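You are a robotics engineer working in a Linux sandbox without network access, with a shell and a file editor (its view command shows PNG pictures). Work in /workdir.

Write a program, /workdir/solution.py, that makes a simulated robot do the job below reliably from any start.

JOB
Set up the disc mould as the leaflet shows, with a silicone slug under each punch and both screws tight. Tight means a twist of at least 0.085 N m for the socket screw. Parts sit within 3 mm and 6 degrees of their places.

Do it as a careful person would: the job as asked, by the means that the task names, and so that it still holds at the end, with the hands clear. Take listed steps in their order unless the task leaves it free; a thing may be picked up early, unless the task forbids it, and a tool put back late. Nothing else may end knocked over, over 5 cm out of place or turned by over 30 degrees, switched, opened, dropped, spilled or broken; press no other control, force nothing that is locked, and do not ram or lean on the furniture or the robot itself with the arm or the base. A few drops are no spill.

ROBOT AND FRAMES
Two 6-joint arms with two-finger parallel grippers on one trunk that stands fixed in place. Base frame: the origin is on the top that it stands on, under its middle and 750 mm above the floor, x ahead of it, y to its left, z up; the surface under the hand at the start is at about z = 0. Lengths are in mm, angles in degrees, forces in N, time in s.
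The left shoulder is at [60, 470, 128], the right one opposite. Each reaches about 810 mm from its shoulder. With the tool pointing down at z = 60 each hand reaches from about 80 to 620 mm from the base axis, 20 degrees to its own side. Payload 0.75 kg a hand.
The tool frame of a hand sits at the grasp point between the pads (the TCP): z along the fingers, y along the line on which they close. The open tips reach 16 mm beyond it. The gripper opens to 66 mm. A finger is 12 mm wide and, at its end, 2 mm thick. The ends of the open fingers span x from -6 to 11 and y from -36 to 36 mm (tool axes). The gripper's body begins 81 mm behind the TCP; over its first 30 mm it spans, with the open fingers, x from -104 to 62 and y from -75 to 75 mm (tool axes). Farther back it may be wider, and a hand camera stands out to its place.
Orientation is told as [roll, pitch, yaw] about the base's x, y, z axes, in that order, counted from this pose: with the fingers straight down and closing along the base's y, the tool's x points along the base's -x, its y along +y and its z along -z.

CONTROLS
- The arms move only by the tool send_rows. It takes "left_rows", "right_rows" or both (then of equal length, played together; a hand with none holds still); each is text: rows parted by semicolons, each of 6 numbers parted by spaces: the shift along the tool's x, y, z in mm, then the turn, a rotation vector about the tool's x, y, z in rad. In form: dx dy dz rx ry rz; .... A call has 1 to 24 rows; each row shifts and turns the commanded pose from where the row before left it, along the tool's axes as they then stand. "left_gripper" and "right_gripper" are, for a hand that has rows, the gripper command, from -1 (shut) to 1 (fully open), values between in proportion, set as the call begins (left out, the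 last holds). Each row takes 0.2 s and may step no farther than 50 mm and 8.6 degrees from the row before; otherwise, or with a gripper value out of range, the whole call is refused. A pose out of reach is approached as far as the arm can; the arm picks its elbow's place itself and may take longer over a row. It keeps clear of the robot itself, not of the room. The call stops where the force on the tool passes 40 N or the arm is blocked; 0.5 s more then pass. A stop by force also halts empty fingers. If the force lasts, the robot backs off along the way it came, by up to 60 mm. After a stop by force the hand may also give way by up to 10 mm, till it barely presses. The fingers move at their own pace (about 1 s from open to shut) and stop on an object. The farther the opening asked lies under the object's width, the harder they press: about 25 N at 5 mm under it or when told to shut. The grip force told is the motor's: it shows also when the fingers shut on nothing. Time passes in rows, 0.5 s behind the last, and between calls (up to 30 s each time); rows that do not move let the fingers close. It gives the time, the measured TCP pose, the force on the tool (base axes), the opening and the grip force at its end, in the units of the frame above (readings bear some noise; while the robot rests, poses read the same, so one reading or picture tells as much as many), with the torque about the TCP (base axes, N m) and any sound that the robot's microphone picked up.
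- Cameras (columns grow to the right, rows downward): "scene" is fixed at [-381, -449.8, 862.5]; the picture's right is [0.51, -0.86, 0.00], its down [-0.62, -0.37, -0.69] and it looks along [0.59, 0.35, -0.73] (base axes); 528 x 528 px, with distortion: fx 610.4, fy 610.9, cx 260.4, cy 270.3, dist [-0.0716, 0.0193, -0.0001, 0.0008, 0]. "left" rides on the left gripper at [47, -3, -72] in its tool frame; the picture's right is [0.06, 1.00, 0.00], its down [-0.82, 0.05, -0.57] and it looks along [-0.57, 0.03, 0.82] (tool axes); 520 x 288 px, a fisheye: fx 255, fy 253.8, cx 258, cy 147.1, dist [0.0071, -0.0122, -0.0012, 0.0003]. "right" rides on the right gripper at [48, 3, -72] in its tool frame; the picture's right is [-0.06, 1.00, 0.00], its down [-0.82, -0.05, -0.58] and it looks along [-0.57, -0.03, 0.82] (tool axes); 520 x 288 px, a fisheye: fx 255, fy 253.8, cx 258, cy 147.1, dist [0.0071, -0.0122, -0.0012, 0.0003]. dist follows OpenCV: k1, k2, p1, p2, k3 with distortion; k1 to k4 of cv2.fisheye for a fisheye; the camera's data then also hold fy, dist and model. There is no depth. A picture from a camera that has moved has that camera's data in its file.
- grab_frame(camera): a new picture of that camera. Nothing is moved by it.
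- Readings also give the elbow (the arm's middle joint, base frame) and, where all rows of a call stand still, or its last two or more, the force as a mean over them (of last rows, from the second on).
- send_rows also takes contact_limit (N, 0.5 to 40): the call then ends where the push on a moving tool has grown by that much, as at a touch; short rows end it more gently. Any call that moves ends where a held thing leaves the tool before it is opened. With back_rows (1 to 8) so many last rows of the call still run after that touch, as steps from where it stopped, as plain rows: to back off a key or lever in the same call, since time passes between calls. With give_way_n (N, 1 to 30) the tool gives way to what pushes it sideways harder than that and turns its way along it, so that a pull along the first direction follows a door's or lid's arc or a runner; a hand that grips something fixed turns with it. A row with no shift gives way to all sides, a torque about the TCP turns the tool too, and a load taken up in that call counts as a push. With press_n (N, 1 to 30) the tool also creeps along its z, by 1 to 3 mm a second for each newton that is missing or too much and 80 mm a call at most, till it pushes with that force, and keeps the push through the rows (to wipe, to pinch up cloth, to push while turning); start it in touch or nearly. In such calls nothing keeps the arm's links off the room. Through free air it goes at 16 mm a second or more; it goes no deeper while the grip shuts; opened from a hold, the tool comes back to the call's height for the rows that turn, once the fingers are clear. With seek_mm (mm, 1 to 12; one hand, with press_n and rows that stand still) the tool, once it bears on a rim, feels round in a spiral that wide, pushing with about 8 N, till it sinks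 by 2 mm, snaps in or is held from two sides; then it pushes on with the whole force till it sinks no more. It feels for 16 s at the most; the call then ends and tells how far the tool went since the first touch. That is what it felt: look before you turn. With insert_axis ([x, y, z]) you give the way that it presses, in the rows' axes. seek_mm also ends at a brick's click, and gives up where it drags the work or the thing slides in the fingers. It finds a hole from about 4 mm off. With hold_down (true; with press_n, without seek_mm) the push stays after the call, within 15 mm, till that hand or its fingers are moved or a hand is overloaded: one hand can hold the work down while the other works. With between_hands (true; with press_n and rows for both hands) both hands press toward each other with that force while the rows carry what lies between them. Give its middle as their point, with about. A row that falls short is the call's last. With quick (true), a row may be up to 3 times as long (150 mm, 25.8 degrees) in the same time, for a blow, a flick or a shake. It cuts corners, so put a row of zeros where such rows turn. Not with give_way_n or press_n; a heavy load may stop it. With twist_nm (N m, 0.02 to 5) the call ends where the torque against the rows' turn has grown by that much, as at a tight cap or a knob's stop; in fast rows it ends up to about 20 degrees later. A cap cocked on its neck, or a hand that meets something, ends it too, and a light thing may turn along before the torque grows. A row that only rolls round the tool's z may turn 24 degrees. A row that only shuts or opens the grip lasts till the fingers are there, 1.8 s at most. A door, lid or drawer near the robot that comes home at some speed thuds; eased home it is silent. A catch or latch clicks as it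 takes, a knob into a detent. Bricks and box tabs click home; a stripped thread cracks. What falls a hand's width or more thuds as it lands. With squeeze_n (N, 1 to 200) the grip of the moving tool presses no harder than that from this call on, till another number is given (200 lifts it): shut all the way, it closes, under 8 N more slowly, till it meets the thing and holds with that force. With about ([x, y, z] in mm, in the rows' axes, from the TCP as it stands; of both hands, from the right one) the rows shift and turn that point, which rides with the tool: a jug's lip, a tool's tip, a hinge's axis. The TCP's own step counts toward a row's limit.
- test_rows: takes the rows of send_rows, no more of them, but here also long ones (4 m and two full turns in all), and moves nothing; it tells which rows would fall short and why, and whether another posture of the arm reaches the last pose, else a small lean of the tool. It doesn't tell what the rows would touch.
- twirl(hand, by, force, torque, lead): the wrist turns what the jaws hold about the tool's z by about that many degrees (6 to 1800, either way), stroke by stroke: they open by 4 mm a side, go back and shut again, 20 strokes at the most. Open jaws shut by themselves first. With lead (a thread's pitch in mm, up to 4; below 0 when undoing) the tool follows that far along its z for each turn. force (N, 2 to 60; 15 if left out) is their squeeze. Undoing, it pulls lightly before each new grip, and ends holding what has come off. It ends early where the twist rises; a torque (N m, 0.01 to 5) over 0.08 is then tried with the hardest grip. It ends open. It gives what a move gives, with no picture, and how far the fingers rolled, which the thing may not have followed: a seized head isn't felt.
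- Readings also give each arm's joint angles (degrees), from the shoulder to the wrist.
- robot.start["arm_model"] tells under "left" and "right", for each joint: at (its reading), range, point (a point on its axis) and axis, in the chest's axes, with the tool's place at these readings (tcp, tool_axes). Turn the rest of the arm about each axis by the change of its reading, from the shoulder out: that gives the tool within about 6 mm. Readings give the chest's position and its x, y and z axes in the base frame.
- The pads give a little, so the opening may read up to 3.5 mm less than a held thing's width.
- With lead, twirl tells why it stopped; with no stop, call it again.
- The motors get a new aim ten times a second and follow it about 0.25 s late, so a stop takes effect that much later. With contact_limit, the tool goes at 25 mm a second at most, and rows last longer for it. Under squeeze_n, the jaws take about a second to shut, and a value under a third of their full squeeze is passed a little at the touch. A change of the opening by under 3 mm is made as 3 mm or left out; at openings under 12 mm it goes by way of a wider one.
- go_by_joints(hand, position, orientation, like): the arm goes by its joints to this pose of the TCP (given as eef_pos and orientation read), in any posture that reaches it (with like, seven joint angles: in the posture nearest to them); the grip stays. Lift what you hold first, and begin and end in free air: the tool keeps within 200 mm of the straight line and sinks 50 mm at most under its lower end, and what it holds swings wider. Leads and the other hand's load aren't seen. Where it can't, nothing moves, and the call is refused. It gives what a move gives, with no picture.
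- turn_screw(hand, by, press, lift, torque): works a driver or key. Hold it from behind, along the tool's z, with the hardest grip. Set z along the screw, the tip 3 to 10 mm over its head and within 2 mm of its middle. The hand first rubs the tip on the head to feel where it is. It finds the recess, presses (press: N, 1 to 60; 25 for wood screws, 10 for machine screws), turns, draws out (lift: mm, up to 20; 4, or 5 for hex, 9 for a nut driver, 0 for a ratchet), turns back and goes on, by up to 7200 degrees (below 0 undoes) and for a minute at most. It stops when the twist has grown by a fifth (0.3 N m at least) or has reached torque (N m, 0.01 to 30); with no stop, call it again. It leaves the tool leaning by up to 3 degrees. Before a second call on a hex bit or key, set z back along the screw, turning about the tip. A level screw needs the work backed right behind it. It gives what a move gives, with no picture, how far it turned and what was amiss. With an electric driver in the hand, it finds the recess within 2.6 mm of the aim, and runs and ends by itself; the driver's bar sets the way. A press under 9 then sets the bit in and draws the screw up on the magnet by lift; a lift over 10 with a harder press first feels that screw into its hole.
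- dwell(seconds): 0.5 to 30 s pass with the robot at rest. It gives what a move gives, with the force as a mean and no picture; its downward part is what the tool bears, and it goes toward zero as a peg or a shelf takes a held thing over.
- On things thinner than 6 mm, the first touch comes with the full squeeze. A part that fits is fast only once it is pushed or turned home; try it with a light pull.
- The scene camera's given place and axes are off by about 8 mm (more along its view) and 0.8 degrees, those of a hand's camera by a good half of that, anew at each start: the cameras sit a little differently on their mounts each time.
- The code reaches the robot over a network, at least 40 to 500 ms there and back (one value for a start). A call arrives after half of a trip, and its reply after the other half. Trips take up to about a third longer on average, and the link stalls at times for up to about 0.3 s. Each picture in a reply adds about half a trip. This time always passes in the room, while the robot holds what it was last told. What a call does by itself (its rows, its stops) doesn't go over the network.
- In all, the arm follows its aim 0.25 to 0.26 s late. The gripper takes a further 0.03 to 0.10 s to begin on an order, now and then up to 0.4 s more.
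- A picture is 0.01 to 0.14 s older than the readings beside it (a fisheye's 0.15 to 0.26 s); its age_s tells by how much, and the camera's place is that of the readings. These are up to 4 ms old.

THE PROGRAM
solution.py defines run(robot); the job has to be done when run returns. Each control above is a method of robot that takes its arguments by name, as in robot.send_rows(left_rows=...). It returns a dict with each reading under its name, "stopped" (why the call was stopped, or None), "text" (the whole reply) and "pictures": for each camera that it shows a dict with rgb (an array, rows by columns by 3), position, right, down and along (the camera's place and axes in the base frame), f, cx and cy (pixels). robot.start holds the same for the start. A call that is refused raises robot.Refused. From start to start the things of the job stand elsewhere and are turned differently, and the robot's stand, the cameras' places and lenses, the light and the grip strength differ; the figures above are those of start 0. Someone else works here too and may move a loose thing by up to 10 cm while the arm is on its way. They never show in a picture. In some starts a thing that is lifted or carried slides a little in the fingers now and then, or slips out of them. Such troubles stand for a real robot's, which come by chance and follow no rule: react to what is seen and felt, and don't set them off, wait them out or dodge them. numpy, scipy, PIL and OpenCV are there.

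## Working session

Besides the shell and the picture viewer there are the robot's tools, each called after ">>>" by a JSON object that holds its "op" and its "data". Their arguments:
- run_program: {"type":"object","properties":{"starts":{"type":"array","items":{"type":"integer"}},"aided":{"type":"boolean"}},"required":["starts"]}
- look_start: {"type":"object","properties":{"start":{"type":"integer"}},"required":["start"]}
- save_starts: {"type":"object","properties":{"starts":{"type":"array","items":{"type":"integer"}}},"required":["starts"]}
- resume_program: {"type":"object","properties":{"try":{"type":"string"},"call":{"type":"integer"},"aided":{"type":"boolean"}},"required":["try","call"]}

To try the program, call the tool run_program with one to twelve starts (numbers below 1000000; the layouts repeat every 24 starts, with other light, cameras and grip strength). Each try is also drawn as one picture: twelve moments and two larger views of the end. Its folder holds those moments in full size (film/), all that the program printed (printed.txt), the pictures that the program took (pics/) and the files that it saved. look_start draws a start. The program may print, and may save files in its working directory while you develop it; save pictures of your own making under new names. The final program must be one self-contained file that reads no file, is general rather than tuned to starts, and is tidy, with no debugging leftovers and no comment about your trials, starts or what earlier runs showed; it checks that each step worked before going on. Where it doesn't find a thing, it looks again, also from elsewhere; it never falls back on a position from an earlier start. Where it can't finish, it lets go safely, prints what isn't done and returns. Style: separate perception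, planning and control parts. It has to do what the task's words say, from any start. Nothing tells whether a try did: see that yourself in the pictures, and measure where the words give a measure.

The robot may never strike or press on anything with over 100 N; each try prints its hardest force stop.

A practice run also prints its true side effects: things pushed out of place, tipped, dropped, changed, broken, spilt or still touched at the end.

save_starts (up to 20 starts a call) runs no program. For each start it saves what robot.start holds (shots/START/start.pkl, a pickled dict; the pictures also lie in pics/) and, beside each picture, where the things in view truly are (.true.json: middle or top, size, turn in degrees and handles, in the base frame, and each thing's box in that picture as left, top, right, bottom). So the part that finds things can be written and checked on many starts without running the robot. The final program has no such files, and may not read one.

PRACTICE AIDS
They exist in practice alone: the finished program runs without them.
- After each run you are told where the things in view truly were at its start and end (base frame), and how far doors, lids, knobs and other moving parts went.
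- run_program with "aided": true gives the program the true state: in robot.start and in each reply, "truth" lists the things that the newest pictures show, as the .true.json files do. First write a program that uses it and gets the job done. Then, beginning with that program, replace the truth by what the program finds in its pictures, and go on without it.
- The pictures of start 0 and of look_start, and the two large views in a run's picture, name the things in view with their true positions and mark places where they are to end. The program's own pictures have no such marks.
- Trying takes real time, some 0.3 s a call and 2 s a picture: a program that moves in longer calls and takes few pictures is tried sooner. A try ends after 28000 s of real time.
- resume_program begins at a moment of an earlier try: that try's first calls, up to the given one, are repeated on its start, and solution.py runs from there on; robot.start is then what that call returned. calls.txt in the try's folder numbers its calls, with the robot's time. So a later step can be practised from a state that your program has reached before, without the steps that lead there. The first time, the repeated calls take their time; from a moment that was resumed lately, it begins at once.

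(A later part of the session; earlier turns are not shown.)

```bash
cd /workdir; cat src/10_shapes.py src/25_astray.py
```

```text
# ======================================================================================================
# Shapes
# ======================================================================================================

def ring(x, y, z, radius, count):
    """Points and tangents of a level circle."""
    angle = (np.arange(count) + 0.5) * 2 * np.pi / count
    cos, sin, one = np.cos(angle), np.sin(angle), np.ones(count)
    return np.c_[x + radius * cos, y + radius * sin, z * one], np.c_[-sin, cos, 0 * one]


def line(start, end, count):
    """Points and tangents of a straight edge."""
    start, span = np.array(start, float), np.subtract(end, start, dtype=float)
    share = (np.arange(count) + 0.5) / count
    return start + share[:, None] * span, np.tile(span / norm(span), (count, 1))


def join(curves):
    return np.vstack([c[0] for c in curves]), np.vstack([c[1] for c in curves])


def sight_span(start, end, low, high):
    """The shares of sight lines, from start to end, between which one coordinate lies within low..high."""
    run = np.where(np.abs(end - start) < 1e-9, 1e-9, end - start)
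    a, b = (low - start) / run, (high - start) / run
    return np.minimum(a, b), np.maximum(a, b)


@dataclass(frozen=True)
class Round:
    """A turned part, standing on z = 0: cylinders (radius, from z, to z), and the radius of a bore in its top.

    Its rests are the tilts at which it may lie once it has fallen over.
    """
    name: str
    colour: str
    steps: tuple
    bore: float = 0.0
    rests: tuple = ()

    @property
    def height(self):
        return self.steps[-1][2]

    @property
    def radius(self):
        return max(step[0] for step in self.steps)

    def top_edges(self):
        radii = [r for r in (self.steps[-1][0], self.bore) if r]
        return join([ring(0, 0, self.height, r, 24) for r in radii])

    def edges(self, eye):
        """The edges that an eye at this place of the part's frame can see."""
        curves = [ring(0, 0, self.height, self.bore, 36)] if self.bore else []
        bearing, distance = np.arctan2(eye[1], eye[0]), norm(eye[:2])
        for radius, low, high in self.steps:
            count = int(np.clip(4 * radius, 20, 48))
            curves += [ring(0, 0, low, radius, count), ring(0, 0, high, radius, count)]
            if distance > 1.3 * radius:
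                for angle in bearing + np.arccos(radius / distance) * np.array([-1, 1]):
                    x, y = radius * np.cos(angle), radius * np.sin(angle)
                    curves.append(line((x, y, low), (x, y, high), int(np.clip((high - low) / 2.5, 2, 30))))
        points, tangents = join(curves)
        seen = ~self.hides(points, eye, -0.05)
        return points[seen], tangents[seen]

    def hides(self, points, eye, swell):
        hidden = np.zeros(len(points), bool)
        run = (eye - points)[:, :2]
        nearest = -(points[:, :2] * run).sum(1) / ((run ** 2).sum(1) + 1e-9)
        for radius, low, high in self.steps:
            first, last = sight_span(points[:, 2], eye[2], low - swell, high + swell)
            first, last = np.maximum(first, 0), np.minimum(last, 1)
            share = np.clip(nearest, first, np.maximum(first, last))
            hidden |= (first < last) & (norm(points[:, :2] + share[:, None] * run, axis=1) < radius + swell)
        return hidden

    def face(self):
        """Points of the top face."""
        outer = self.steps[-1][0]
        radii = [(outer + self.bore) / 2] if self.bore else [0.3 * outer, 0.65 * outer]
        return join([ring(0, 0, self.height, r, 16) for r in radii])[0]

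    def surround(self, margin):
        """Points of the ground around it."""
        return ring(0, 0, 0, self.radius + margin, 24)[0]

    def skin(self):
        """Points all over it."""
        return np.vstack([ring(0, 0, z, r, 8)[0] for r, low, high in self.steps
                          for z in np.linspace(low, high, int((high - low) / 15) + 2)])

    def distance(self, points):
        out, z = norm(points[:, :2], axis=1), points[:, 2]
        return np.min([np.hypot(np.maximum(out - r, 0), np.maximum(np.maximum(low - z, z - high), 0))
                       for r, low, high in self.steps], axis=0)


@dataclass(frozen=True)
class Block:
    """A flat part, lying on z = 0 about its middle, with holes (x, y, radius) in its top.

    Its lower edges count only if it is aloft, since shadows blur them on a ground.
    """
    name: str
    colour: str
    length: float
    width: float
    height: float
    holes: tuple = ()
    aloft: bool = False
    rests = ()

    def corners(self, z, margin=0.0):
        x, y = self.length / 2 + margin, self.width / 2 + margin
        return np.array([(x, y, z), (-x, y, z), (-x, -y, z), (x, -y, z)])

    def rim(self, z, spacing, margin=0.0):
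        corners = self.corners(z, margin)
        return [line(a, b, int(norm(b - a) / spacing) + 1) for a, b in zip(corners, np.roll(corners, -1, 0))]

    def top_edges(self):
        return join(self.rim(self.height, 8) + [ring(x, y, self.height, r, 16) for x, y, r in self.holes if r > 5])

    def edges(self, eye):
        lower = [(points, tangents) for points, tangents in (self.rim(0, 3.5) if self.aloft else ())
                 if np.cross(eye - points[0], tangents[0])[2] > 0]
        return join(self.rim(self.height, 3.5) + lower
                    + [ring(x, y, self.height, r, int(np.clip(3.5 * r, 12, 40))) for x, y, r in self.holes])

    def hides(self, points, eye, swell):
        half = np.array([self.length, self.width, self.height]) / 2
        middle = UP * half
        first, last = sight_span(points, eye, middle - half - swell, middle + half + swell)
        return np.maximum(first.max(1), 0) < np.minimum(last.min(1), 1)

    def face(self):
        x, y = np.meshgrid(np.linspace(-0.46, 0.46, 13) * self.length, np.linspace(-0.38, 0.38, 4) * self.width)
        points = np.c_[x.ravel(), y.ravel(), np.full(x.size, self.height)]
        for x, y, radius in self.holes:
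            points = points[norm(points[:, :2] - (x, y), axis=1) > radius + 2]
        return points

    def surround(self, margin):
        return join(self.rim(0, 15, margin))[0]

    def skin(self):
        return join(self.rim(0, 20) + self.rim(self.height, 20) + [(self.corners(0), self.corners(0))])[0]

    def distance(self, points):
        half = np.array([self.length, self.width, self.height]) / 2
        return norm(np.maximum(np.abs(points - UP * half) - half, 0), axis=1)


@dataclass(frozen=True)
class Stack:
    """Things that are put together and seen as one."""
    members: tuple

    def edges(self, eye):
        curves = []
        for member in self.members:
            points, tangents = member.shape.edges(carry(inv(member.pose), eye))
            points, tangents = carry(member.pose, points), tangents @ member.pose[:3, :3].T
            seen = ~hidden_by([other for other in self.members if other is not member], points, eye)
            curves.append((points[seen], tangents[seen]))
        return join(curves)


def hidden_by(things, points, eye, swell=0.7):
    hidden = np.zeros(len(points), bool)
    for thing in things:
        own = inv(thing.pose)
        hidden |= thing.shape.hides(carry(own, points), carry(own, eye), swell)
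    return hidden


def holes(places, radius, shift=0.0):
    return tuple((x + shift, y, radius) for x, y in places)


# Places in the bolster's frame; its x runs toward the thermometer's end.
POCKETS = ((-48.0, 0.0), (-12.0, 0.0), (24.0, 0.0))
SCREW_HOLES = ((-80.0, -13.0), (56.0, 13.0))
PILLAR_HOLES = ((-80.0, 13.0), (56.0, -13.0))
THERMOMETER_HOLE = (88.0, 0.0)
PLATE_MIDDLE = (-12.0, 0.0)

BOLSTER = Block("bolster", "steel", 200.0, 66.0, 28.0, holes(POCKETS, 15.2) + holes(PILLAR_HOLES, 6.1)
                + holes(SCREW_HOLES, 2.6) + holes([THERMOMETER_HOLE], 3.0))
RETAINER = Block("retainer plate", "red", 160.0, 50.0, 12.0, holes(POCKETS, 12.9, 12) + holes(PILLAR_HOLES, 6.6, 12)
                 + holes(SCREW_HOLES, 3.4, 12))
PRESS_PLATE = Block("press plate", "blue", 160.0, 50.0, 12.0, holes(PILLAR_HOLES, 6.8, 12))
RACK = Block("rack", "beige", 240.0, 40.0, 26.0)
INSERT = Round("insert", "steel", ((14.75, 0.0, 18.3), (12.25, 18.3, 39.6)), bore=9.0, rests=(90, 180))
SLUG = Round("slug", "white", ((8.3, 1.0, 10.3),), rests=(90,))
PUNCH = Round("punch", "brass", ((8.4, 0.0, 16.0), (11.95, 16.0, 26.7)), rests=(76, 180))
SCREW = Round("screw", "black", ((2.5, 0.0, 19.0), (4.65, 19.0, 26.0)), rests=(83, 180))
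PILLAR = Round("pillar", "steel", ((5.85, 0.0, 79.3),), rests=(90,))
THERMOMETER = Round("thermometer", "white", ((2.9, 0.0, 37.5), (14.6, 37.5, 46.5)), rests=(73, 90, 180))
KEY_STAND = Block("key's stand", "beige", 60.0, 45.0, 18.0)
KEY_ROOM = Block("hex key", "black", 130.0, 50.0, 23.0)
RACK_SLOTS = ((SCREW, -99.5, 13.0), (SCREW, -57.5, 13.0), (PILLAR, -10.0, 4.0), (PILLAR, 40.0, 4.0),
              (THERMOMETER, 98.0, 4.0))
RACKED = (SCREW, PILLAR, THERMOMETER)
BORE_BOTTOM, SLUG_THICKNESS, SLUG_TOP_RADIUS = 20.0, 11.0, 7.6
LEAFLET_WIDTH, LEAFLET_HEIGHT, LEAFLET_LEAN = 400.0, 300.0, 22.0

# The point of the tool, between the fingertips, at which parts are gripped.
PINCH = np.array([3.0, 0.0, 15.5])


class Fingers:
    """The fingers in the tool's frame. Their y is counted outward from the half opening."""

    TIP_NEAR = np.array([8.47, 0.22, 16.7])
    TIP_FAR = np.array([-1.52, -0.09, 15.76])
    ROOT_FAR = np.array([-21.83, 5.59, -40.0])
    BACK_NEAR = np.array([17.15, 22.87, -30.0])

    def __init__(self, opening):
        self.opening = opening

    def both(self, points):
        return [np.multiply(points, (1, side, 1)) + (0, side * self.opening / 2, 0) for side in (-1, 1)]

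    def edges(self, eye):
        curves = []
        for near, far, root, back in self.both([self.TIP_NEAR, self.TIP_FAR, self.ROOT_FAR, self.BACK_NEAR]):
            curves += [line(0.85 * near + 0.15 * far, 0.15 * near + 0.85 * far, 8), line(far, root, 30),
                       line(near, 0.4 * near + 0.6 * back, 24)]
        return join(curves)

    def outlines(self):
        """For each finger, its outline from the back over the tip to the root."""
        near, far, root, back = self.TIP_NEAR, self.TIP_FAR, self.ROOT_FAR, self.BACK_NEAR
        return self.both([back, (back + near) / 2, near, far, (far + root) / 2, root, 1.3 * root - 0.3 * far])


@dataclass(eq=False)
class Thing:
    """A shape at a pose."""
    shape: object
    pose: np.ndarray

    @property
    def place(self):
        return self.pose[:3, 3]

    @property
    def middle(self):
        return carry(self.pose, UP * self.shape.height / 2)

    @property
    def fallen(self):
        return tilt_of(self.pose) > 45

    def seen_from(self, frame):
        return Thing(self.shape, inv(frame) @ self.pose)


def tilted(shape, middle, yaw, tilt):
    """The pose of a part with its middle at this place, and its top tilted toward this yaw."""
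    tilting = pose(rotation=turn((0, np.radians(tilt), 0)))
    return flat_pose(*middle[:2], yaw, middle[2]) @ tilting @ pose(-UP * shape.height / 2)


def resting(shape, place, yaw, tilt):
    """The pose of a part that rests on the bench with its middle over this place."""
    if not tilt:
        return flat_pose(*place[:2], yaw)
    sunk = tilted(shape, (*place[:2], 0), yaw, tilt)
    outline = [(radius, 0, z) for radius, low, high in shape.steps for z in (low, high)]
    return shifted(sunk, -UP * carry(sunk, outline)[:, 2].min())


def nearest_rest(shape, matrix):
    return min((0, *shape.rests), key=lambda rest: abs(rest - tilt_of(matrix)))


def yaw_at(shape, matrix, tilt):
    """The way in which a part points at this tilt. A turned part that stands has no yaw."""
    if isinstance(shape, Block):
        return yaw_of(matrix)
    return np.degrees(np.arctan2(matrix[1, 2], matrix[0, 2])) if tilt % 180 else 0.0


def is_propped(shape, matrix):
    """Whether a part could not rest at this tilt on a level."""
    return abs(nearest_rest(shape, matrix) - tilt_of(matrix)) > 10


def at_rest(shape, matrix):
    """The pose with its tilt set right, unless the part is propped."""
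    propped = is_propped(shape, matrix)
    if propped and isinstance(shape, Block):
        return matrix
    tilt = tilt_of(matrix) if propped else nearest_rest(shape, matrix)
    return tilted(shape, Thing(shape, matrix).middle, yaw_at(shape, matrix, tilt), tilt)


def on_bench(shape, matrix):
    """The nearest pose in which a part rests on the bench."""
    tilt = nearest_rest(shape, matrix)
    return resting(shape, Thing(shape, matrix).middle, yaw_at(shape, matrix, tilt), tilt)


MAST = (Thing(Round("mast", "grey", ((51.0, 0.0, 42.0), (37.0, 42.0, 102.0))), pose()),
        Thing(Round("pole", "grey", ((21.0, 0.0, 600.0),)), pose((-3, 0, 95), turn((0, np.radians(-18), 0)))))
ARM_FOOT = Round("arm's foot", "black", ((108.0, 0.0, 78.0), (50.0, 78.0, 150.0)))
ARM_FEET = {"left": Thing(ARM_FOOT, pose((60, 470, 0))), "right": Thing(ARM_FOOT, pose((60, -470, 0)))}


# ======================================================================================================
# Perception: finding a part that has been dropped, in whatever pose
# ======================================================================================================

PLAIN = (BOLSTER, RETAINER, PRESS_PLATE, RACK)   # things against which a part shows
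UNSEEN = 0.3   # the strangeness of a pixel that tells nothing


def mat_region(picture):
    """The pixels within the outline of the mat."""
    mat = cv2.erode((has_colour(picture.rgb, "mat") * picture.clear).astype(np.uint8), np.ones((11, 11)))
    return cv2.fillConvexPoly(mat, cv2.convexHull(cv2.findNonZero(mat)), 1) if mat.any() else mat


def strangeness(view, shape):
    """For each pixel, from 0 to 1: whether it may show a part of this shape that is not among the known things."""
    picture = view.picture
    rows, columns = picture.lens.shape
    rays = 700 * picture.rays(np.dstack(np.meshgrid(np.arange(columns), np.arange(rows))).reshape(-1, 2).astype(float))

    def covered(things, swell):
        return hidden_by(things, rays, np.zeros(3), swell).reshape(rows, columns)

    plain = [thing for thing in view.blockers if thing.shape in PLAIN]
    blind = (picture.clear * mat_region(picture) == 0) | covered([t for t in view.blockers if t not in plain], 2.5)
    if isinstance(shape, Block):
        return np.where(blind, UNSEEN, has_colour(picture.rgb, shape.colour)).astype(np.float32)
    known = blind.astype(np.uint8)
    for thing in plain:
        known |= covered([thing], 2.5) & ~covered([thing], -2.5)
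        for pixel in visible_edges(picture, thing.shape, thing.pose, ())[1]:
            cv2.circle(known, tuple(map(int, np.round(pixel))), 4, 1, -1)
    slope = sum((cv2.Sobel(picture.rgb, -1, *order, scale=0.125) ** 2).sum(2) for order in ((0, 1), (1, 0)))
    grain = max(6.0 ** 2, 16 * np.median(slope[~blind])) if not blind.all() else 1.0
    edges = np.clip(2 * slope / (slope + grain) - 0.6, 0, 1) * (cv2.dilate(known, np.ones((3, 3))) == 0)
    across = int(1.5 * shape.radius * picture.focal[0] / view.camera[2, 3]) | 1
    filled = cv2.morphologyEx(edges, cv2.MORPH_CLOSE, cv2.getStructuringElement(cv2.MORPH_ELLIPSE, (across, across)))
    return np.maximum(filled, UNSEEN * known).astype(np.float32)


class Search:
    """A random search for the poses at which a shape covers what is strange in all the views."""

    def __init__(self, views, shape, others):
        self.views, self.shape, self.others = views, shape, others
        self.maps = [strangeness(view, shape) for view in views]
        self.random = np.random.default_rng(0)
        skin = shape.skin() - UP * shape.height / 2
        self.body = 0.9 * skin[np.linspace(0, len(skin) - 1, 30).astype(int)]

    def rate(self, middles, turns, blur):
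        """How well each pose does. The middles are raised so that the shape stays out of the bench."""
        offsets = self.body @ turns.as_matrix().transpose(0, 2, 1)
        middles[:, 2] = np.maximum(middles[:, 2], -offsets[..., 2].min(1) / 0.9)
        total = -9.0 * (gaps_to(self.others, middles) == 0)
        for view, strange in zip(self.views, self.maps):
            pixels = view.picture.project(carry(inv(view.camera), middles[:, None] + offsets))
            total = total + np.log(view.picture.sample(pixels, cv2.GaussianBlur(strange, (0, 0), blur)).mean(1) + 0.1)
        return total - len(self.views) * (np.log(UNSEEN + 0.1) + 0.002 * middles[:, 2])

    def bears_out(self, fit):
        """Whether a fit whose edges are faint covers much that is strange."""
        turns = Rotation.from_matrix(fit.pose[None, :3, :3])
        rate = self.rate(Thing(self.shape, fit.pose).middle[None].copy(), turns, 1.5)[0]
        return fit.score > 0.47 and rate > 0.6 * len(self.views)

    def places(self, low, high, count):
        """The middles that do best within these bounds, well apart from each other."""
        middles = np.vstack([self.random.uniform((*low, -40), (*high, 85), (20000, 3))
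                             for _ in range(int(np.prod(high - low) / 200 ** 2) + 1)])
        rates = np.hstack([self.rate(part, Rotation.random(len(part), random_state=self.random), 3.0)
                           for part in np.split(middles, len(middles) // 10000)])
        places = []
        while len(places) < count and rates.max() > -0.2:
            places.append(middles[rates.argmax()])
            rates[norm((middles - places[-1])[:, :2], axis=1) < 35] = -np.inf
        return places

    def poses(self, place, count=2000, keep=60):
        """The poses that do best near a place, each also end over end; for a turned part also all ways round there."""
        size = norm(self.body, axis=1).max()
        middles = place + self.random.normal(0, 5 + size / 4, (count, 3))
        turns = Rotation.random(count, random_state=self.random)
        for scatter in (6.0, 4.0, 3.0, 2.0, 1.5, 1.0):
            best = np.resize(np.argsort(-self.rate(middles, turns, scatter / 2 + 1))[:keep], count)
            noise = self.random.normal(0, scatter, (2, count, 3)) * (np.arange(count) >= keep)[:, None]
            middles, turns = middles[best] + noise[0], Rotation.from_rotvec(noise[1] / size) * turns[best]
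        flips = [pose(rotation=turn((angle, 0, 0))) @ pose(-UP * self.shape.height / 2) for angle in (0, np.pi)]
        poses = [pose(middles[k], turns[k].as_matrix()) @ flip for k in range(0, keep, keep // 6) for flip in flips]
        ways = [(yaw, tilt) for tilt, step in ((18, 72), (54, 40), (88, 30), (126, 45), (165, 120))
                for yaw in range(0, 360, step)]
        return poses + [tilted(self.shape, middles[0], *way) for way in ways if self.shape.rests]


def standing_poses(views, shape, level):
    """The poses at which single views show the top of a shape that stands at this level."""
    cell = 2.5 if isinstance(shape, Block) else 1.0
    return [guess for view in views
            for guess in Overhead(view.picture, view.camera, level + shape.height, cell).matches(shape, 5)
            if has_its_colour(view.picture, shape, inv(view.camera) @ guess, view.blockers)]


def gaps_to(things, points):
    return np.min([thing.shape.distance(carry(inv(thing.pose), points)) for thing in things], axis=0)


def settled(shape, matrix, others):
    """The part at this pose, set right; None if it could not stay so, as it floats or lies inside other things."""
    middle = UP * shape.height / 2
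    if isinstance(shape, Round) and len(shape.steps) == 1 and tilt_of(matrix) > 100:
        matrix = matrix @ pose(2 * middle, turn((np.pi, 0, 0)))
    part, low, skin = Thing(shape, at_rest(shape, matrix)), Thing(shape, on_bench(shape, matrix)), shape.skin() - middle
    core = carry(matrix, middle + skin - np.clip(skin, -4, 4))
    if core[:, 2].min() < -1 or gaps_to(others, core).min() == 0:
        return None
    if not is_propped(shape, matrix) and norm(low.middle - part.middle) < 4:
        return low
    return part if gaps_to(others, carry(matrix, middle + skin)).min() < 7 else None


def share_in(views, points, colour):
    """The mean share of these points that show a colour, among the views that have them in sight."""
    shares = [colour_share(view.picture, carry(inv(view.camera), points), colour, view.blockers) for view in views]
    return np.mean([share for share in shares if share is not None] or [0])


def has_body_colour(views, part):
    """Whether a small part has its colour all along. Steel mirrors what is around it, and is not tested."""
    colour = {SCREW: "dark", SLUG: "white", PUNCH: "brass"}.get(part.shape)
    return not colour or share_in(views, carry(part.pose, axis_of(part.shape)), colour) > 0.5


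def find_astray(views, shape, place, others):
    """The part near a place that fits all the views best, or None. It may stand, lie or lean, also on other things."""
    middle = pose(UP * shape.height / 2)

    def fits_from(starts, degrees):
        starts = [start for start in starts if norm((start[:3, 3] - place)[:2]) < 170]
        fits = [fit_views(views, shape, start, spread_in(middle, spread(8, degrees)), COARSE) for start in starts]
        return [fit for fit in fits if fit.seen > 1.3 and has_body_colour(views, Thing(shape, fit.pose))
                and settled(shape, fit.pose, others)]

    def best_of(fits):
        return sorted(fits, key=lambda fit: -fit.support * (0.7 if is_propped(shape, fit.pose) else 1))[:1]

    levels = {round(thing.place[2] + thing.shape.height) for thing in others if thing.shape in PLAIN
              and thing.shape.distance(carry(inv(thing.pose), [place * (1, 1, 0)]))[0] < 100}
    fits = fits_from([guess for level in {0} | levels for guess in standing_poses(views, shape, level)], (0.5, 0.5, 5))
    search = Search(views, shape, others)
    steps = [*np.diag([0, 0, 0, 0.4, 0.4, 0])[3:5], *np.diag([0, 0, 0, -0.4, -0.4, 0])[3:5],
             *np.outer((-0.25, 0, 0.25), [0, 0, shape.height, 0, 0, 0])]
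    for spot in search.places(place[:2] - 100, place[:2] + 100, 3):
        for fit in best_of(fits_from(search.poses(spot), 20)):
            fits += fits_from([fit.pose @ middle @ step_pose(step) @ inv(middle) for step in steps], 20)
    fits = best_of([fit for fit in fits if fit.score > 0.58] or [fit for fit in fits if search.bears_out(fit)])
    note('astray', ['%.2f %.1f %.0f' % (fit.score, fit.seen, fit.support) for fit in fits])  #DEV
    return settled(shape, fits[0].pose, others) if fits else None


def gleam_map(view, points, across):
    """How much brighter these points of a level are than the mat so many cells across, from 0 to 1; and which show.

    The mast's foot does not count as a blocker, since its shape is wider than it is and would hide what touches it.
    """
    picture, seen_from = view.picture, carry(inv(view.camera), points)
    pixels, blockers = picture.project(seen_from), [thing for thing in view.blockers if thing.shape != MAST[0].shape]
    seen = picture.shows(pixels) & (norm(seen_from, axis=2) < 480)
    seen &= ~hidden_by(blockers, seen_from.reshape(-1, 3), np.zeros(3), -1.5).reshape(seen.shape)
    white = np.where(seen, picture.sample(pixels).min(2), 255).astype(np.float32)
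    ground = cv2.morphologyEx(white, cv2.MORPH_OPEN, np.ones((across, across)))
    gleam = np.maximum(white - ground - 8, 0)
    return np.array([seen * gleam / (gleam + 20 + 0.3 * ground), seen], np.float32)


def find_pillar(views, place, reach, yaws=range(0, 180, 2)):
    """A pillar that lies on the mat within this reach of a place, or None.

    Its flanks mirror the mat, so that it has no clear outline. It is found by the bright bar along its top.
    """
    cell, length, radius = 1.0 + reach / 200, PILLAR.height, PILLAR.radius
    steps = np.arange(-reach - length, reach + length, cell)
    points = np.dstack(np.meshgrid(steps, steps, 1.6 * radius, indexing="ij")) + place * (1, 1, 0)
    gleam, seen = sum(gleam_map(view, points, int(3.2 * radius / cell)) for view in views)
    flanks = np.vstack([axis_of(PILLAR) + (0, side * 2 * radius, 0) for side in (-1, 1)])
    steps = cell * np.arange(-int(0.7 * length / cell), int(0.7 * length / cell) + 1)
    offsets, best = np.dstack(np.meshgrid(steps, steps, 0, indexing="ij")), (0.3, None)
    for yaw in yaws:
        along, aside, _ = np.abs(carry(flat_pose(0, 0, -yaw), offsets)).transpose(2, 0, 1)
        bar = np.clip(length / 2 - along, 0, 1) * np.clip(1.2 - aside / radius, 0, 1)
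        beside = (along < length / 2) & (np.abs(aside - 1.6 * radius) < 1.5)
        beyond = (np.abs(along - 0.6 * length) < 5) & (aside < 3)
        kernel = bar / bar.sum() - 0.7 * beside / beside.sum() - 0.4 * beyond / beyond.sum()
        scores = cv2.filter2D(gleam / (seen + 0.2), -1, kernel) * (np.abs(points - place)[..., :2].max(2) < reach)
        lying = resting(PILLAR, points.reshape(-1, 3)[scores.argmax()], yaw, 90)
        if scores.max() > best[0] and share_in(views, carry(lying, flanks), "mat or its sheen") > 0.6:
            best = (scores.max(), Thing(PILLAR, lying))
    note('gleam %.2f' % best[0], best[1] and best[1].middle)  #DEV
    return best[1]


def follow_pillar(views, pillar):
    """The pose of a lying pillar near its known one, or None. Slanting views mislead along it, so that is kept."""
    yaw, axis = yaw_at(PILLAR, pillar.pose, 90), pillar.pose[:3, 2]
    seen = find_pillar(views, pillar.middle, 12, yaw + np.arange(-8, 9, 2))
    return seen and shifted(seen.pose, axis * (axis @ (pillar.middle - seen.middle)))
```

```bash
cd /workdir; cat src/26_bench.py
```

```text
# ======================================================================================================
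# Perception: what lies where
# ======================================================================================================

HELD_SPREAD = spread((0.7, 0.3, 0.5), (0.8, 2.0, 1))
SLID_SPREAD = spread((3.0, 0.5, 4.0), (2, 8, 3))
SLIDES = [step_pose((x, 0, z, 0, np.radians(pivot), 0))
          for x in (-4, 0, 4) for z in (-3, 0, 3, 7) for pivot in (-10, 0, 10)]


@dataclass(eq=False)
class Holder(Thing):
    """The mould or the rack, with what stands in it. Members are in its frame, and the first is its own body."""
    members: list

    @property
    def whole(self):
        return Stack(tuple(self.members))


@dataclass(eq=False)
class Held(Thing):
    """A thing in the tool's frame. Fits start from its anchor, so that their errors do not add up."""
    width: float

    def __post_init__(self):
        self.anchor = self.as_grasped = self.pose


def upright(matrix, level=None):
    return flat_pose(*matrix[:2, 3], yaw_of(matrix), matrix[2, 3] if level is None else level)


def within(picture, camera, thing):
    """The share of a thing's top that lies in the picture, and not too far off."""
    points = carry(inv(camera) @ thing.pose, thing.shape.face())
    return np.mean(picture.shows(picture.project(points)) & (norm(points, axis=1) < 420))


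def shows_ring_in_bore(picture, camera_insert, radius, height):
    """How clearly a picture shows a ring that lies down in an insert's bore, from 0 to 1."""
    eye, (points, tangents) = inv(camera_insert)[:3, 3], ring(0, 0, height, radius, 48)
    at_mouth = points + (eye - points) * (INSERT.height - height) / (eye[2] - height)
    seen = picture.shows(picture.project(carry(camera_insert, points)))
    seen &= norm(at_mouth[:, :2], axis=1) < INSERT.bore - 1
    if seen.sum() < 8:
        return 0.0
    pixels, normals = pixels_and_normals(picture, camera_insert, points[seen], tangents[seen])
    offsets, strength = picture.edges_across(pixels, normals, 3)
    return (strength * np.exp(-0.5 * offsets ** 2)).max(1).mean()


class Bench:
    """The things on the bench, as the pictures have shown them."""

    def __init__(self, calibration):
        self.calibration = calibration
        self.mould = self.rack = self.leaflet = None
        self.keys = []
        self.slots = [Thing(shape, pose((x, 0, z))) for shape, x, z in RACK_SLOTS]
        self.racked = [Thing(RACK, pose()), *self.slots]
        self.loose = []
        self.mirages = []
        self.searched = defaultdict(list)
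        self.missed_at = None

    def things(self, without=None):
        """Everything that is known, in the base frame."""
        joined = [Thing(member.shape, holder.pose @ member.pose) for holder in (self.mould, self.rack) if holder
                  for member in holder.members if without not in (holder, member)]
        return joined + [thing for thing in (*self.loose, self.leaflet) if thing and thing is not without]

    def blockers(self, camera, without=None):
        return [thing.seen_from(camera) for thing in (*self.things(without), *MAST)]

    def pose_of(self, part):
        return at_rest(part.shape, self.rack.pose @ part.pose if part in self.racked else part.pose)

    def spares(self, shape):
        return [part for part in self.loose + (self.racked if self.rack else []) if part.shape is shape]

    def forget(self, part):
        for known in (self.racked, self.loose):
            if part in known:
                known.remove(part)

    def lose(self, part):
        """Forgets a part, which is to be looked for near its last place."""
        self.missed_at = Thing(part.shape, self.pose_of(part)).middle
        self.forget(part)

    def refute(self, part):
        """Forgets a part that a close look has not borne out. What is refuted twice is not believed again."""
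        self.mirages.append(Thing(part.shape, self.pose_of(part)))
        self.lose(part)

    def is_mirage(self, thing):
        return sum(old.shape is thing.shape and old.fallen == thing.fallen and norm(old.middle - thing.middle) < 10
                   for old in self.mirages) > 1

    def fits_of(self, thing, pictures):
        """For each picture that should show a thing, its fit there."""
        pairs = []
        for picture in pictures:
            camera = self.calibration.camera(picture)
            if within(picture, camera, thing) > 0.4:
                blockers = self.blockers(camera, thing)
                fit = fit_resting(picture, camera, thing, spread((4, 4, 2), (0.6, 0.6, 2)), star(4, 3),
                                  COARSE[1:], blockers, thing.whole if isinstance(thing, Holder) else None)
                if not looks_like(picture, thing.shape, fit.pose, blockers):
                    fit.score = min(fit.score, 0.3)
                pairs += [(picture, fit)] * bool(fit.seen > 0.3)
        return pairs

    def candidates(self, shape, pictures, least_support=0.04):
        """Unknown things of one shape that stand on the mat, those that most pictures agree on first."""
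        found, others = [], [*self.things(), *MAST]
        for picture in pictures:
            camera = self.calibration.camera(picture)
            for fit in find_loose(picture, camera, shape, others):
                seen = on_bench(shape, camera @ fit.pose)
                found += ([Holder(RACK, seen @ flat_pose(0, 0, half), self.racked) for half in (0, 180)]
                          if shape is RACK else [Thing(shape, seen)])
        distinct = [a for k, a in enumerate(found) if not self.is_mirage(a)
                    and not any(norm(pose_gap(a.pose, b.pose) * (1, 1, 1, 9, 9, 9)) < 5 for b in found[:k])]
        support = {thing: sum(fit.seen ** 2 * (fit.score - 0.5) for _, fit in self.fits_of(thing, pictures))
                   for thing in distinct}
        ranked = []
        for thing in sorted(distinct, key=lambda thing: -support[thing]):
            apart = max(18, shape.height / 2)
            if support[thing] > least_support and all(norm(thing.middle - other.middle) > apart for other in ranked):
                ranked.append(thing)
        note('cands', shape.name, [(t.middle[:2].round().tolist(), round(tilt_of(t.pose)), round(yaw_of(t.pose)), round(float(support[t]), 2)) for t in ranked])  #DEV
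        return ranked

    def learn_from(self, thing, pictures):
        """Calibrates the arms on a flat thing."""
        for picture, fit in self.fits_of(thing, pictures):
            if fit.score > (0.6 if thing is self.rack else 0.75) and fit.seen > 0.45:
                self.calibration.add(picture, fit, thing)

    def find_mould(self, pictures):
        """Finds the bolster with arms that are not calibrated yet, and takes a first calibration from it."""
        sightings = [(picture, fit) for picture in pictures
                     for fit in find_loose(picture, self.calibration.camera(picture), BOLSTER, list(MAST), rough=True)]
        sightings.sort(key=lambda pair: -pair[1].seen * (pair[1].score - 0.65))
        mould, chosen = None, {}
        for picture, fit in sightings:
            seen = upright(self.calibration.camera(picture) @ fit.pose, 0.0)
            note('bolster', picture.side, '%.2f %.2f' % (fit.score, fit.seen), seen[:2, 3], round(yaw_of(seen)))  #DEV
            mould = mould or Holder(BOLSTER, seen, [Thing(BOLSTER, pose())])
            if abs(wrap(yaw_of(seen) - yaw_of(mould.pose))) < 15 and norm(seen[:3, 3] - mould.place) < 70:
                chosen.setdefault(picture.side, (picture, fit))
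        if len(chosen) < len(self.calibration.arms):
            return False
        self.mould = mould
        for picture, fit in chosen.values():
            self.calibration.add(picture, fit, mould)
        return True

    def find_mould_again(self, pictures):
        """Finds the mould, with all that is in it, by its uppermost plate."""
        plate = [member for member in self.mould.members if isinstance(member.shape, Block)][-1]
        best = (0.08, None)
        for picture in pictures:
            camera = self.calibration.camera(picture)
            for guess in Overhead(picture, camera, plate.place[2] + plate.shape.height, 2.5).matches(plate.shape, 2):
                for half in (0, 180):
                    mould = inv(camera) @ guess @ flat_pose(0, 0, half) @ inv(plate.pose)
                    fit = fit_shape(picture, self.mould.whole, mould, spread((4, 4, 2), (0.6, 0.6, 3)), COARSE[1:])
                    best = max(best, (fit.seen * (fit.score - 0.6), camera @ fit.pose), key=first_of)
        if best[1] is not None:
            self.mould.pose = upright(best[1], 0.0)
        return best[1] is not None

    def find_leaflet(self, pictures):
        self.leaflet = None
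        rims = [paper_rim(picture, self.calibration.camera(picture), self.things()) for picture in pictures]
        self.leaflet = fit_leaflet(np.vstack(rims))

    def find_rack(self, pictures):
        """Looks for the rack, unless the pictures bear out its known place or do not show that."""
        if self.rack is None or max((fit.score for _, fit in self.fits_of(self.rack, pictures)), default=1) < 0.55:
            self.rack = None
            self.rack = next(iter(self.candidates(RACK, pictures)), None)

    def find_in_rack(self, shape, pictures):
        """Looks into the rack's slots for this shape that are thought to be empty."""
        self.find_rack(pictures)
        for slot in self.slots:
            if self.rack and slot.shape is shape and slot not in self.racked:
                self.racked.append(slot)
                part = Thing(shape, self.pose_of(slot))
                seen = [self.see_spare(picture, slot) is not None for picture in pictures
                        if within(picture, self.calibration.camera(picture), part) > 0.9]
                if self.is_mirage(part) or sum(seen) <= len(seen) / 2:
                    self.racked.remove(slot)

    def find_spares(self, shape, count, pictures, **options):
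        """Makes up the known parts of a shape to this count, as far as the pictures show more."""
        missing = count - len(self.spares(shape))
        if missing > 0:
            self.loose += self.candidates(shape, pictures, **options)[:missing]

    def views(self, pictures, more=(), without=None):
        """Pictures as views of the base frame, in which the known things and some more are blockers."""
        cameras, more = [self.calibration.camera(picture) for picture in pictures], [*more, *ARM_FEET.values()]
        return [View(picture, camera, self.blockers(camera, without) + [thing.seen_from(camera) for thing in more])
                for picture, camera in zip(pictures, cameras)]

    def suspects(self, shape, pictures):
        """Places at which a part of this shape may have come to rest, those that were searched least often first."""
        views = self.views(pictures, self.keys)
        middle = np.mean([view.camera[:3, 3] for view in views], axis=0)
        found = [find_pillar(views, middle, 330)] if shape is PILLAR else []
        places = [thing.middle for thing in found + self.candidates(shape, pictures, 0.2) if thing]
        places += Search(views, shape, [*self.things(), *MAST, *self.keys, *ARM_FEET.values()]).places(
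            np.maximum(middle[:2] - 330, BENCH_LOW), np.minimum(middle[:2] + 330, BENCH_HIGH), 8)
        note('suspects', shape.name, np.round(places).tolist())  #DEV
        return sorted(places, key=lambda place: sum(norm((place - old)[:2]) < 45 for old in self.searched[shape]))

    def find_near(self, shape, place, pictures):
        """Looks for an unknown part of this shape, in any pose, in close pictures of a place."""
        self.searched[shape].append(place)
        if len(pictures) < 2:
            return
        keys = self.keys if shape is SCREW else []
        views = self.views(pictures, keys)
        part = find_pillar(views, place, 130) if shape is PILLAR else None
        if part is None or self.is_mirage(part):
            part = find_astray(views, shape, place, [*self.things(), *MAST, *keys])
        note('near', shape.name, place.round(), len(pictures), part and (part.middle, round(tilt_of(part.pose))))  #DEV
        if part and not self.is_mirage(part):
            self.loose.append(part)

    def find_key(self, pictures):
        self.keys = [Thing(KEY_ROOM, stand.pose) for stand in self.candidates(KEY_STAND, pictures)[:1]]

    def see_holder(self, picture, holder, blockers=(), guess=None):
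        """The pose at which a picture shows the mould or the rack; None if it is not near its place.

        Its known place follows if it has been pushed.
        """
        camera = self.calibration.camera(picture)
        guess = inv(camera) @ (holder.pose if guess is None else guess)
        fit = fit_around(picture, holder.whole, guess, spread((2, 2, 2.5), (0.35, 0.35, 0.5)),
                         [pose(UP * z) for z in (0, -3, 3)], COARSE[2:], blockers)
        if fit.score < 0.6 and fit.seen > 0.12:
            fit = fit_around(picture, holder.whole, guess, spread((5, 5, 2.5), (0.35, 0.35, 2.5)),
                             star(7), COARSE, blockers)
        note('  group %s %.2f %.2f' % (holder.shape.name, fit.score, fit.seen), step_of(inv(guess) @ fit.pose) * DEG)  #DEV
        if fit.score < 0.55 or fit.seen < (0.05 if fit.score > 0.7 else 0.12):
            return None
        seen = camera @ fit.pose
        if norm(pose_gap(seen, holder.pose) * (1, 1, 0, 0, 0, 80)) > 2.5:
            holder.pose = upright(seen, 0.0)
        return seen

    def see_bolster(self, picture, mould):
        """Refines the mould's pose by the bolster's edges alone, since what lies on it has play."""
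        camera = self.calibration.camera(picture)
        guess = inv(camera) @ mould
        others = [Thing(member.shape, guess @ member.pose) for member in self.mould.members[1:]]
        fit = fit_shape(picture, BOLSTER, guess, spread(1.5, (0.3, 0.3, 1)), FINE[1:], others)
        note('  bolster %.2f %d' % (fit.score, fit.points), step_of(inv(guess) @ fit.pose) * DEG)  #DEV
        return camera @ fit.pose if fit.score > 0.55 else mould

    def see_member(self, picture, mould, member, blockers=(), rise=0.0, tilt=0.05):
        """The fit, in the mould's frame, of a part in it. It may stand higher by up to rise, and tilt so much."""
        camera_mould = inv(self.calibration.camera(picture)) @ mould
        others = [*blockers, *(Thing(m.shape, camera_mould @ m.pose) for m in self.mould.members if m is not member)]
        aside = max(0.4, 0.3 * tilt)
        covariance = spread((aside, aside, 0.2 + rise / 3), (tilt, tilt, 0.5))
        axes = ring(0, 0, 0, np.radians(1.8 * tilt), 5)[0] if tilt > 1 else ()
        leans = [pose()] + [pose(rotation=turn(axis)) for axis in axes]
        offsets = [pose(UP * z) @ lean for z in np.arange(0, rise + 1, 3) for lean in leans]
        fit = fit_around(picture, member.shape, camera_mould @ member.pose, covariance, offsets, FINE[1:], others)
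        if rise and not has_its_colour(picture, member.shape, fit.pose, others):
            fit.score = min(fit.score, 0.3)
        fit.pose = inv(camera_mould) @ fit.pose
        return fit

    def see_cocked(self, sightings, member, rise):
        """The pose, in the mould's frame, of a part that may sit high or cocked; None unless the pictures agree on one.

        Sightings are pictures with the mould's pose in each.
        """
        cameras = [inv(mould) @ self.calibration.camera(picture) for picture, mould in sightings]
        views = [View(picture, camera, [other.seen_from(camera) for other in self.mould.members])
                 for (picture, _), camera in zip(sightings, cameras)]
        guesses = [self.see_member(picture, mould, member, rise=rise, tilt=5.0) for picture, mould in sightings]
        fits = [fit_views(views, member.shape, guess.pose, spread(1.5, 4)) for guess in guesses if guess.score > 0.65]
        note('  cocked', [(round(float(f.score), 2), round(float(f.seen), 2), (pose_gap(f.pose, member.pose) * DEG).round(1).tolist()) for f in guesses + fits])  #DEV
        best = max(fits, key=lambda fit: fit.score, default=Fit(member.pose))
        return best.pose if best.score > (0.68 if member.shape is SLUG else 0.52) and best.seen > 0.4 else None

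    def see_play(self, picture, plate):
        """The pose, in the mould's frame, of the plate on top of it; None unless it and the bolster are seen."""
        guess = inv(self.calibration.camera(picture)) @ self.mould.pose @ plate.pose
        top = fit_around(picture, replace(plate.shape, aloft=True), guess, spread((3, 3, 2.5), (0.2, 0.2, 1)),
                         star(3.5), COARSE[2:])
        under = top.pose @ inv(plate.pose)
        blockers = [Thing(member.shape, under @ member.pose) for member in (plate, *self.mould.members[1:])]
        base = fit_around(picture, BOLSTER, under, spread((3, 3, 0.3), (0.05, 0.05, 1)), star(3), FINE, blockers)
        note('  play %.2f %.2f %.2f %d' % (top.score, top.seen, base.score, base.points), pose_gap(inv(base.pose) @ top.pose, plate.pose) * DEG, true_play())  #DEV
        return inv(base.pose) @ top.pose if min(top.score, base.score) > 0.7 and base.points > 20 else None

    def see_slug(self, picture, mould, slug):
        """Above zero if a picture shows a slug's top down in its insert, below zero if it shows the bare bottom."""
        insert = min((m for m in self.mould.members if m.shape is INSERT), key=lambda m: norm(m.place - slug.place))
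        camera_insert = inv(self.calibration.camera(picture)) @ mould @ self.see_member(picture, mould, insert).pose
        eye = inv(camera_insert)[:3, 3] - UP * INSERT.height
        if norm(eye[:2]) > 0.5 * eye[2]:
            return 0.0
        return (shows_ring_in_bore(picture, camera_insert, SLUG_TOP_RADIUS, BORE_BOTTOM + SLUG_THICKNESS)
                - shows_ring_in_bore(picture, camera_insert, INSERT.bore, BORE_BOTTOM))

    def see_mould_with(self, picture, member):
        """The mould's pose in a picture, whether this part is in it or not; None if it is not near its place."""
        filled = self.see_holder(picture, Holder(BOLSTER, self.mould.pose, self.mould.members + [member]))
        return self.see_holder(picture, self.mould) if filled is None else filled

    def judge(self, picture, mould, member, expected):
        """1 if a picture shows a part at home in the mould, -1 if it shows that it is not, and else 0."""
        if member.shape is SLUG:
            evidence = self.see_slug(picture, mould, member)
            note('  judge slug %.2f' % evidence)  #DEV
            return int(evidence > 0.1) - int(evidence < -0.15)
        fit = self.see_member(picture, mould, member, rise=5.0, tilt=2.0 if member.shape is THERMOMETER else 0.5)
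        off = abs(fit.pose[2, 3] - member.place[2])
        note('  judge %.2f %.2f' % (fit.score, fit.seen), pose_gap(fit.pose, member.pose) * DEG)  #DEV
        if fit.seen < 0.25:
            return 0
        return int(fit.score > (0.55 if expected else 0.68) and off < 3) - int(fit.score < 0.52 or off > 4)

    def see_spare(self, picture, part, guess=None):
        """Where a picture shows a part that is still to be set in; None if it is not near its place or the guess."""
        camera, reach = self.calibration.camera(picture), 6.0 if guess is None else 2.0
        if guess is None and part in self.racked:
            rack = self.see_holder(picture, self.rack)
            if rack is not None:
                guess, reach = at_rest(part.shape, rack @ part.pose), 2.0
        thing = Thing(part.shape, self.pose_of(part) if guess is None else guess)
        if thing.shape is PILLAR and thing.middle[2] < 1.5 * PILLAR.radius:
            return follow_pillar(self.views([picture], without=part), thing)
        blockers, flat = self.blockers(camera, part), isinstance(part.shape, Block)
        fit = fit_resting(picture, camera, thing, spread((reach, reach, 2 if flat else 0.3), (0.3, 0.3, 3)),
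                          star(reach), COARSE if reach > 3 else FINE, blockers)
        note('  spare %s %.2f %.2f' % (part.shape.name, fit.score, fit.seen), pose_gap(camera @ fit.pose, thing.pose) * DEG)  #DEV
        coloured = any(test(picture, part.shape, fit.pose, blockers) for test in (has_its_colour, is_not_mat))
        return at_rest(part.shape, camera @ fit.pose) if fit.score > 0.5 and coloured else None

    def see_held(self, picture, held):
        """Updates a held part's pose in the tool's frame. Returns the fit's score.

        A part slides out of the fingers far more readily than into them, so it takes less to believe that, or that
        it has not slid after all. A pose that matches well only by hiding most of its edges counts for less.
        """
        mount = self.calibration.mount(picture.side)
        guess, pinch = inv(mount) @ held.anchor, inv(held.anchor) @ pose(PINCH)

        def merit(slid):
            outward = step_of(inv(guess @ pinch) @ slid.pose @ pinch)[2] > 2.2
            likely = outward or norm(pose_gap(mount @ slid.pose, held.as_grasped)[:3]) < 1.5
            shown = min(1.25 * slid.points / max(fit.points, 1), 1)
            return slid.score * shown - (0.35 if not likely else 0.2 if held.shape is SLUG else 0.08)

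        fit = fit_shape(picture, held.shape, guess, spread_in(pinch, HELD_SPREAD), FINE[1:])
        slid = max((fit_shape(picture, held.shape, guess, spread_in(pinch, SLID_SPREAD),
                              start=guess @ pinch @ slide @ inv(pinch)) for slide in SLIDES), key=merit)
        note('  held %.2f %.2f' % (fit.score, fit.seen), step_of(inv(pinch) @ inv(guess) @ fit.pose @ pinch) * DEG, 'slid %.2f' % slid.score, step_of(inv(pinch) @ inv(guess) @ slid.pose @ pinch) * DEG, picture.opening, 'ADOPT' * int(merit(slid) > fit.score))  #DEV
        if merit(slid) > fit.score:
            fit, held.anchor = slid, mount @ slid.pose
        held.pose = mount @ fit.pose
        return fit.score
```

```bash
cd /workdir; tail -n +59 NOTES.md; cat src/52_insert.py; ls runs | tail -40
```

```text
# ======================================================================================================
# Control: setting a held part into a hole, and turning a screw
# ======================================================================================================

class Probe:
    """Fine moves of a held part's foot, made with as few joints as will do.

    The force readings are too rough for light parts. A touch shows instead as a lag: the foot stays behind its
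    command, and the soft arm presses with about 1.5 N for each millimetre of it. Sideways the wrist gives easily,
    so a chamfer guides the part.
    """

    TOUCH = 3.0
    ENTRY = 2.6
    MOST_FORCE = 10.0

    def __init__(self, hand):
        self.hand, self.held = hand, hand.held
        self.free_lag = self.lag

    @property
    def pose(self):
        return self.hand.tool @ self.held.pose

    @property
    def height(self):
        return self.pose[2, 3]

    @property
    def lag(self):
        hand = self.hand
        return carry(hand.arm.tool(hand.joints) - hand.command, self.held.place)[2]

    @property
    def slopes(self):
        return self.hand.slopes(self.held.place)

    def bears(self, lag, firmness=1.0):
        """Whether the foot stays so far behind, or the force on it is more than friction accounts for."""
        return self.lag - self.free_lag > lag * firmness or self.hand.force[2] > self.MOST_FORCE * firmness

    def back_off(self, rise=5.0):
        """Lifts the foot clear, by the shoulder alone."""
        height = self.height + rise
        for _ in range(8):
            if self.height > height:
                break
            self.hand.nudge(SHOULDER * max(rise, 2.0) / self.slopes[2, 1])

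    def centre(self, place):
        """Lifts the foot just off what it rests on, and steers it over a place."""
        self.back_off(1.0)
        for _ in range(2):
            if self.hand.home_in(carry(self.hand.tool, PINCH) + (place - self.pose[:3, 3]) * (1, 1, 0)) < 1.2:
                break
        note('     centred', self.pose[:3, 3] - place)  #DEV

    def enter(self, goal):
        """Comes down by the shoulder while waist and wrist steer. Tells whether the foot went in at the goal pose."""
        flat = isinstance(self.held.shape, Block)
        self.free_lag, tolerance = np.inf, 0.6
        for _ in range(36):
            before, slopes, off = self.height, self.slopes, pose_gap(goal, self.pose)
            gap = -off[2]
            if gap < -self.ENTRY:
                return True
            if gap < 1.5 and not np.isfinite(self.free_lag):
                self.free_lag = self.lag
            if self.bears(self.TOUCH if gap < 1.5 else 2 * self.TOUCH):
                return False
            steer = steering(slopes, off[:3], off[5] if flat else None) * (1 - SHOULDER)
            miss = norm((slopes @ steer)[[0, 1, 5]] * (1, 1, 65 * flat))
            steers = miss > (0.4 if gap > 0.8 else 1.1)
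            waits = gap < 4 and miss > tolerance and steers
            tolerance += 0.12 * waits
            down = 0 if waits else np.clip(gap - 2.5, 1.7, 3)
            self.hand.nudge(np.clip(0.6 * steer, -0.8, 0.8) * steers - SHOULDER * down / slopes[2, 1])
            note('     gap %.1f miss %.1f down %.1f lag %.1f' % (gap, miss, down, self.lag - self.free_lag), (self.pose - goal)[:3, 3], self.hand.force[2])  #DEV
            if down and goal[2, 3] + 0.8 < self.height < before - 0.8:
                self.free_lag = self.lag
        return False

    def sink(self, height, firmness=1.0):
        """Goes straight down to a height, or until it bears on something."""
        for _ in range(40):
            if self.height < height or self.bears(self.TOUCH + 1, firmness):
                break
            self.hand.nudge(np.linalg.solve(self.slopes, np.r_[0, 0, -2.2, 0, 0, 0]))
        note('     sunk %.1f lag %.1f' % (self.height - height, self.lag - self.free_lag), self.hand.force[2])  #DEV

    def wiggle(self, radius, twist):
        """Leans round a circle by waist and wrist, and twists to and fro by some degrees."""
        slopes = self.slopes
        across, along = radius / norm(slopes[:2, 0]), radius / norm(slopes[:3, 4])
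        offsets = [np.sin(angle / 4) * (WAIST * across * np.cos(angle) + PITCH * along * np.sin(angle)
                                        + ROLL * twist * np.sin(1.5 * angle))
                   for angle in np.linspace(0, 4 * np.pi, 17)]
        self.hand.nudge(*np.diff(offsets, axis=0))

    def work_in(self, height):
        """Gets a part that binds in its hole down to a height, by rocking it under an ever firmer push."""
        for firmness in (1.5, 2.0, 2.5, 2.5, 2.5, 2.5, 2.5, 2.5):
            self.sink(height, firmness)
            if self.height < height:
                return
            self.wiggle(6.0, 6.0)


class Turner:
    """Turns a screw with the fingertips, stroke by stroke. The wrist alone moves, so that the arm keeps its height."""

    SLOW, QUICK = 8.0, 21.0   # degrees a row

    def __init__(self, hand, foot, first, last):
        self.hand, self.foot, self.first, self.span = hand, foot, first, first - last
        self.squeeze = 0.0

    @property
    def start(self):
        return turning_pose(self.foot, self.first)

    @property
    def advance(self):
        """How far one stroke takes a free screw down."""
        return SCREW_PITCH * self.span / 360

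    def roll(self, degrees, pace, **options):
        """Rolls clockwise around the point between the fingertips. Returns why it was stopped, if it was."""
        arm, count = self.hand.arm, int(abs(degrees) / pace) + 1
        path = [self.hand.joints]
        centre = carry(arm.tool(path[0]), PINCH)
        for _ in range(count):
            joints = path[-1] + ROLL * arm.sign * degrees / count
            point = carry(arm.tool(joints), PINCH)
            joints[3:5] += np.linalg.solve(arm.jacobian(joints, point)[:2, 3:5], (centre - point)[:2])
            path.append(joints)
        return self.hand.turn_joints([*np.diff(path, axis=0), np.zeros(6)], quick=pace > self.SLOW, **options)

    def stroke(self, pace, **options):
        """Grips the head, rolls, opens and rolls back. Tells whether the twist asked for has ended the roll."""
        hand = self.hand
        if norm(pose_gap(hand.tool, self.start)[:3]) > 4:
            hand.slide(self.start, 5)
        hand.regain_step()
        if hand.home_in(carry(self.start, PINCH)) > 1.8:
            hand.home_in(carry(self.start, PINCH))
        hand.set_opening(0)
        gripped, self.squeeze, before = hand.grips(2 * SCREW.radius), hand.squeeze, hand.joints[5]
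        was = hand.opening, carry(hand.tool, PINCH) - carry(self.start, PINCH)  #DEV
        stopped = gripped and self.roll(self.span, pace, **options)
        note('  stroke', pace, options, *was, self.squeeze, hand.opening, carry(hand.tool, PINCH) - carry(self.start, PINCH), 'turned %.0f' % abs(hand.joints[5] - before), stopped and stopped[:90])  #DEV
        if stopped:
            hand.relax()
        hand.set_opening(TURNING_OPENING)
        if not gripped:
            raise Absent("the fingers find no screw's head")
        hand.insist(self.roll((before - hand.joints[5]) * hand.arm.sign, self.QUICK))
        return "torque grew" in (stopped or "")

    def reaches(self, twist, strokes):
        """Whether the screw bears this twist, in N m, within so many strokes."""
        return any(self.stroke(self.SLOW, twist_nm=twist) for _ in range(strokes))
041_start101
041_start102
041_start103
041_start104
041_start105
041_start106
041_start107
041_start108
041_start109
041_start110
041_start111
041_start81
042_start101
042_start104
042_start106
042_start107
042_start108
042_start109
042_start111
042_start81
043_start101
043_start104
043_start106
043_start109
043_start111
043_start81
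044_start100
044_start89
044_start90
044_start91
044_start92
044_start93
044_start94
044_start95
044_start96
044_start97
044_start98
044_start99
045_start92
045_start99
```

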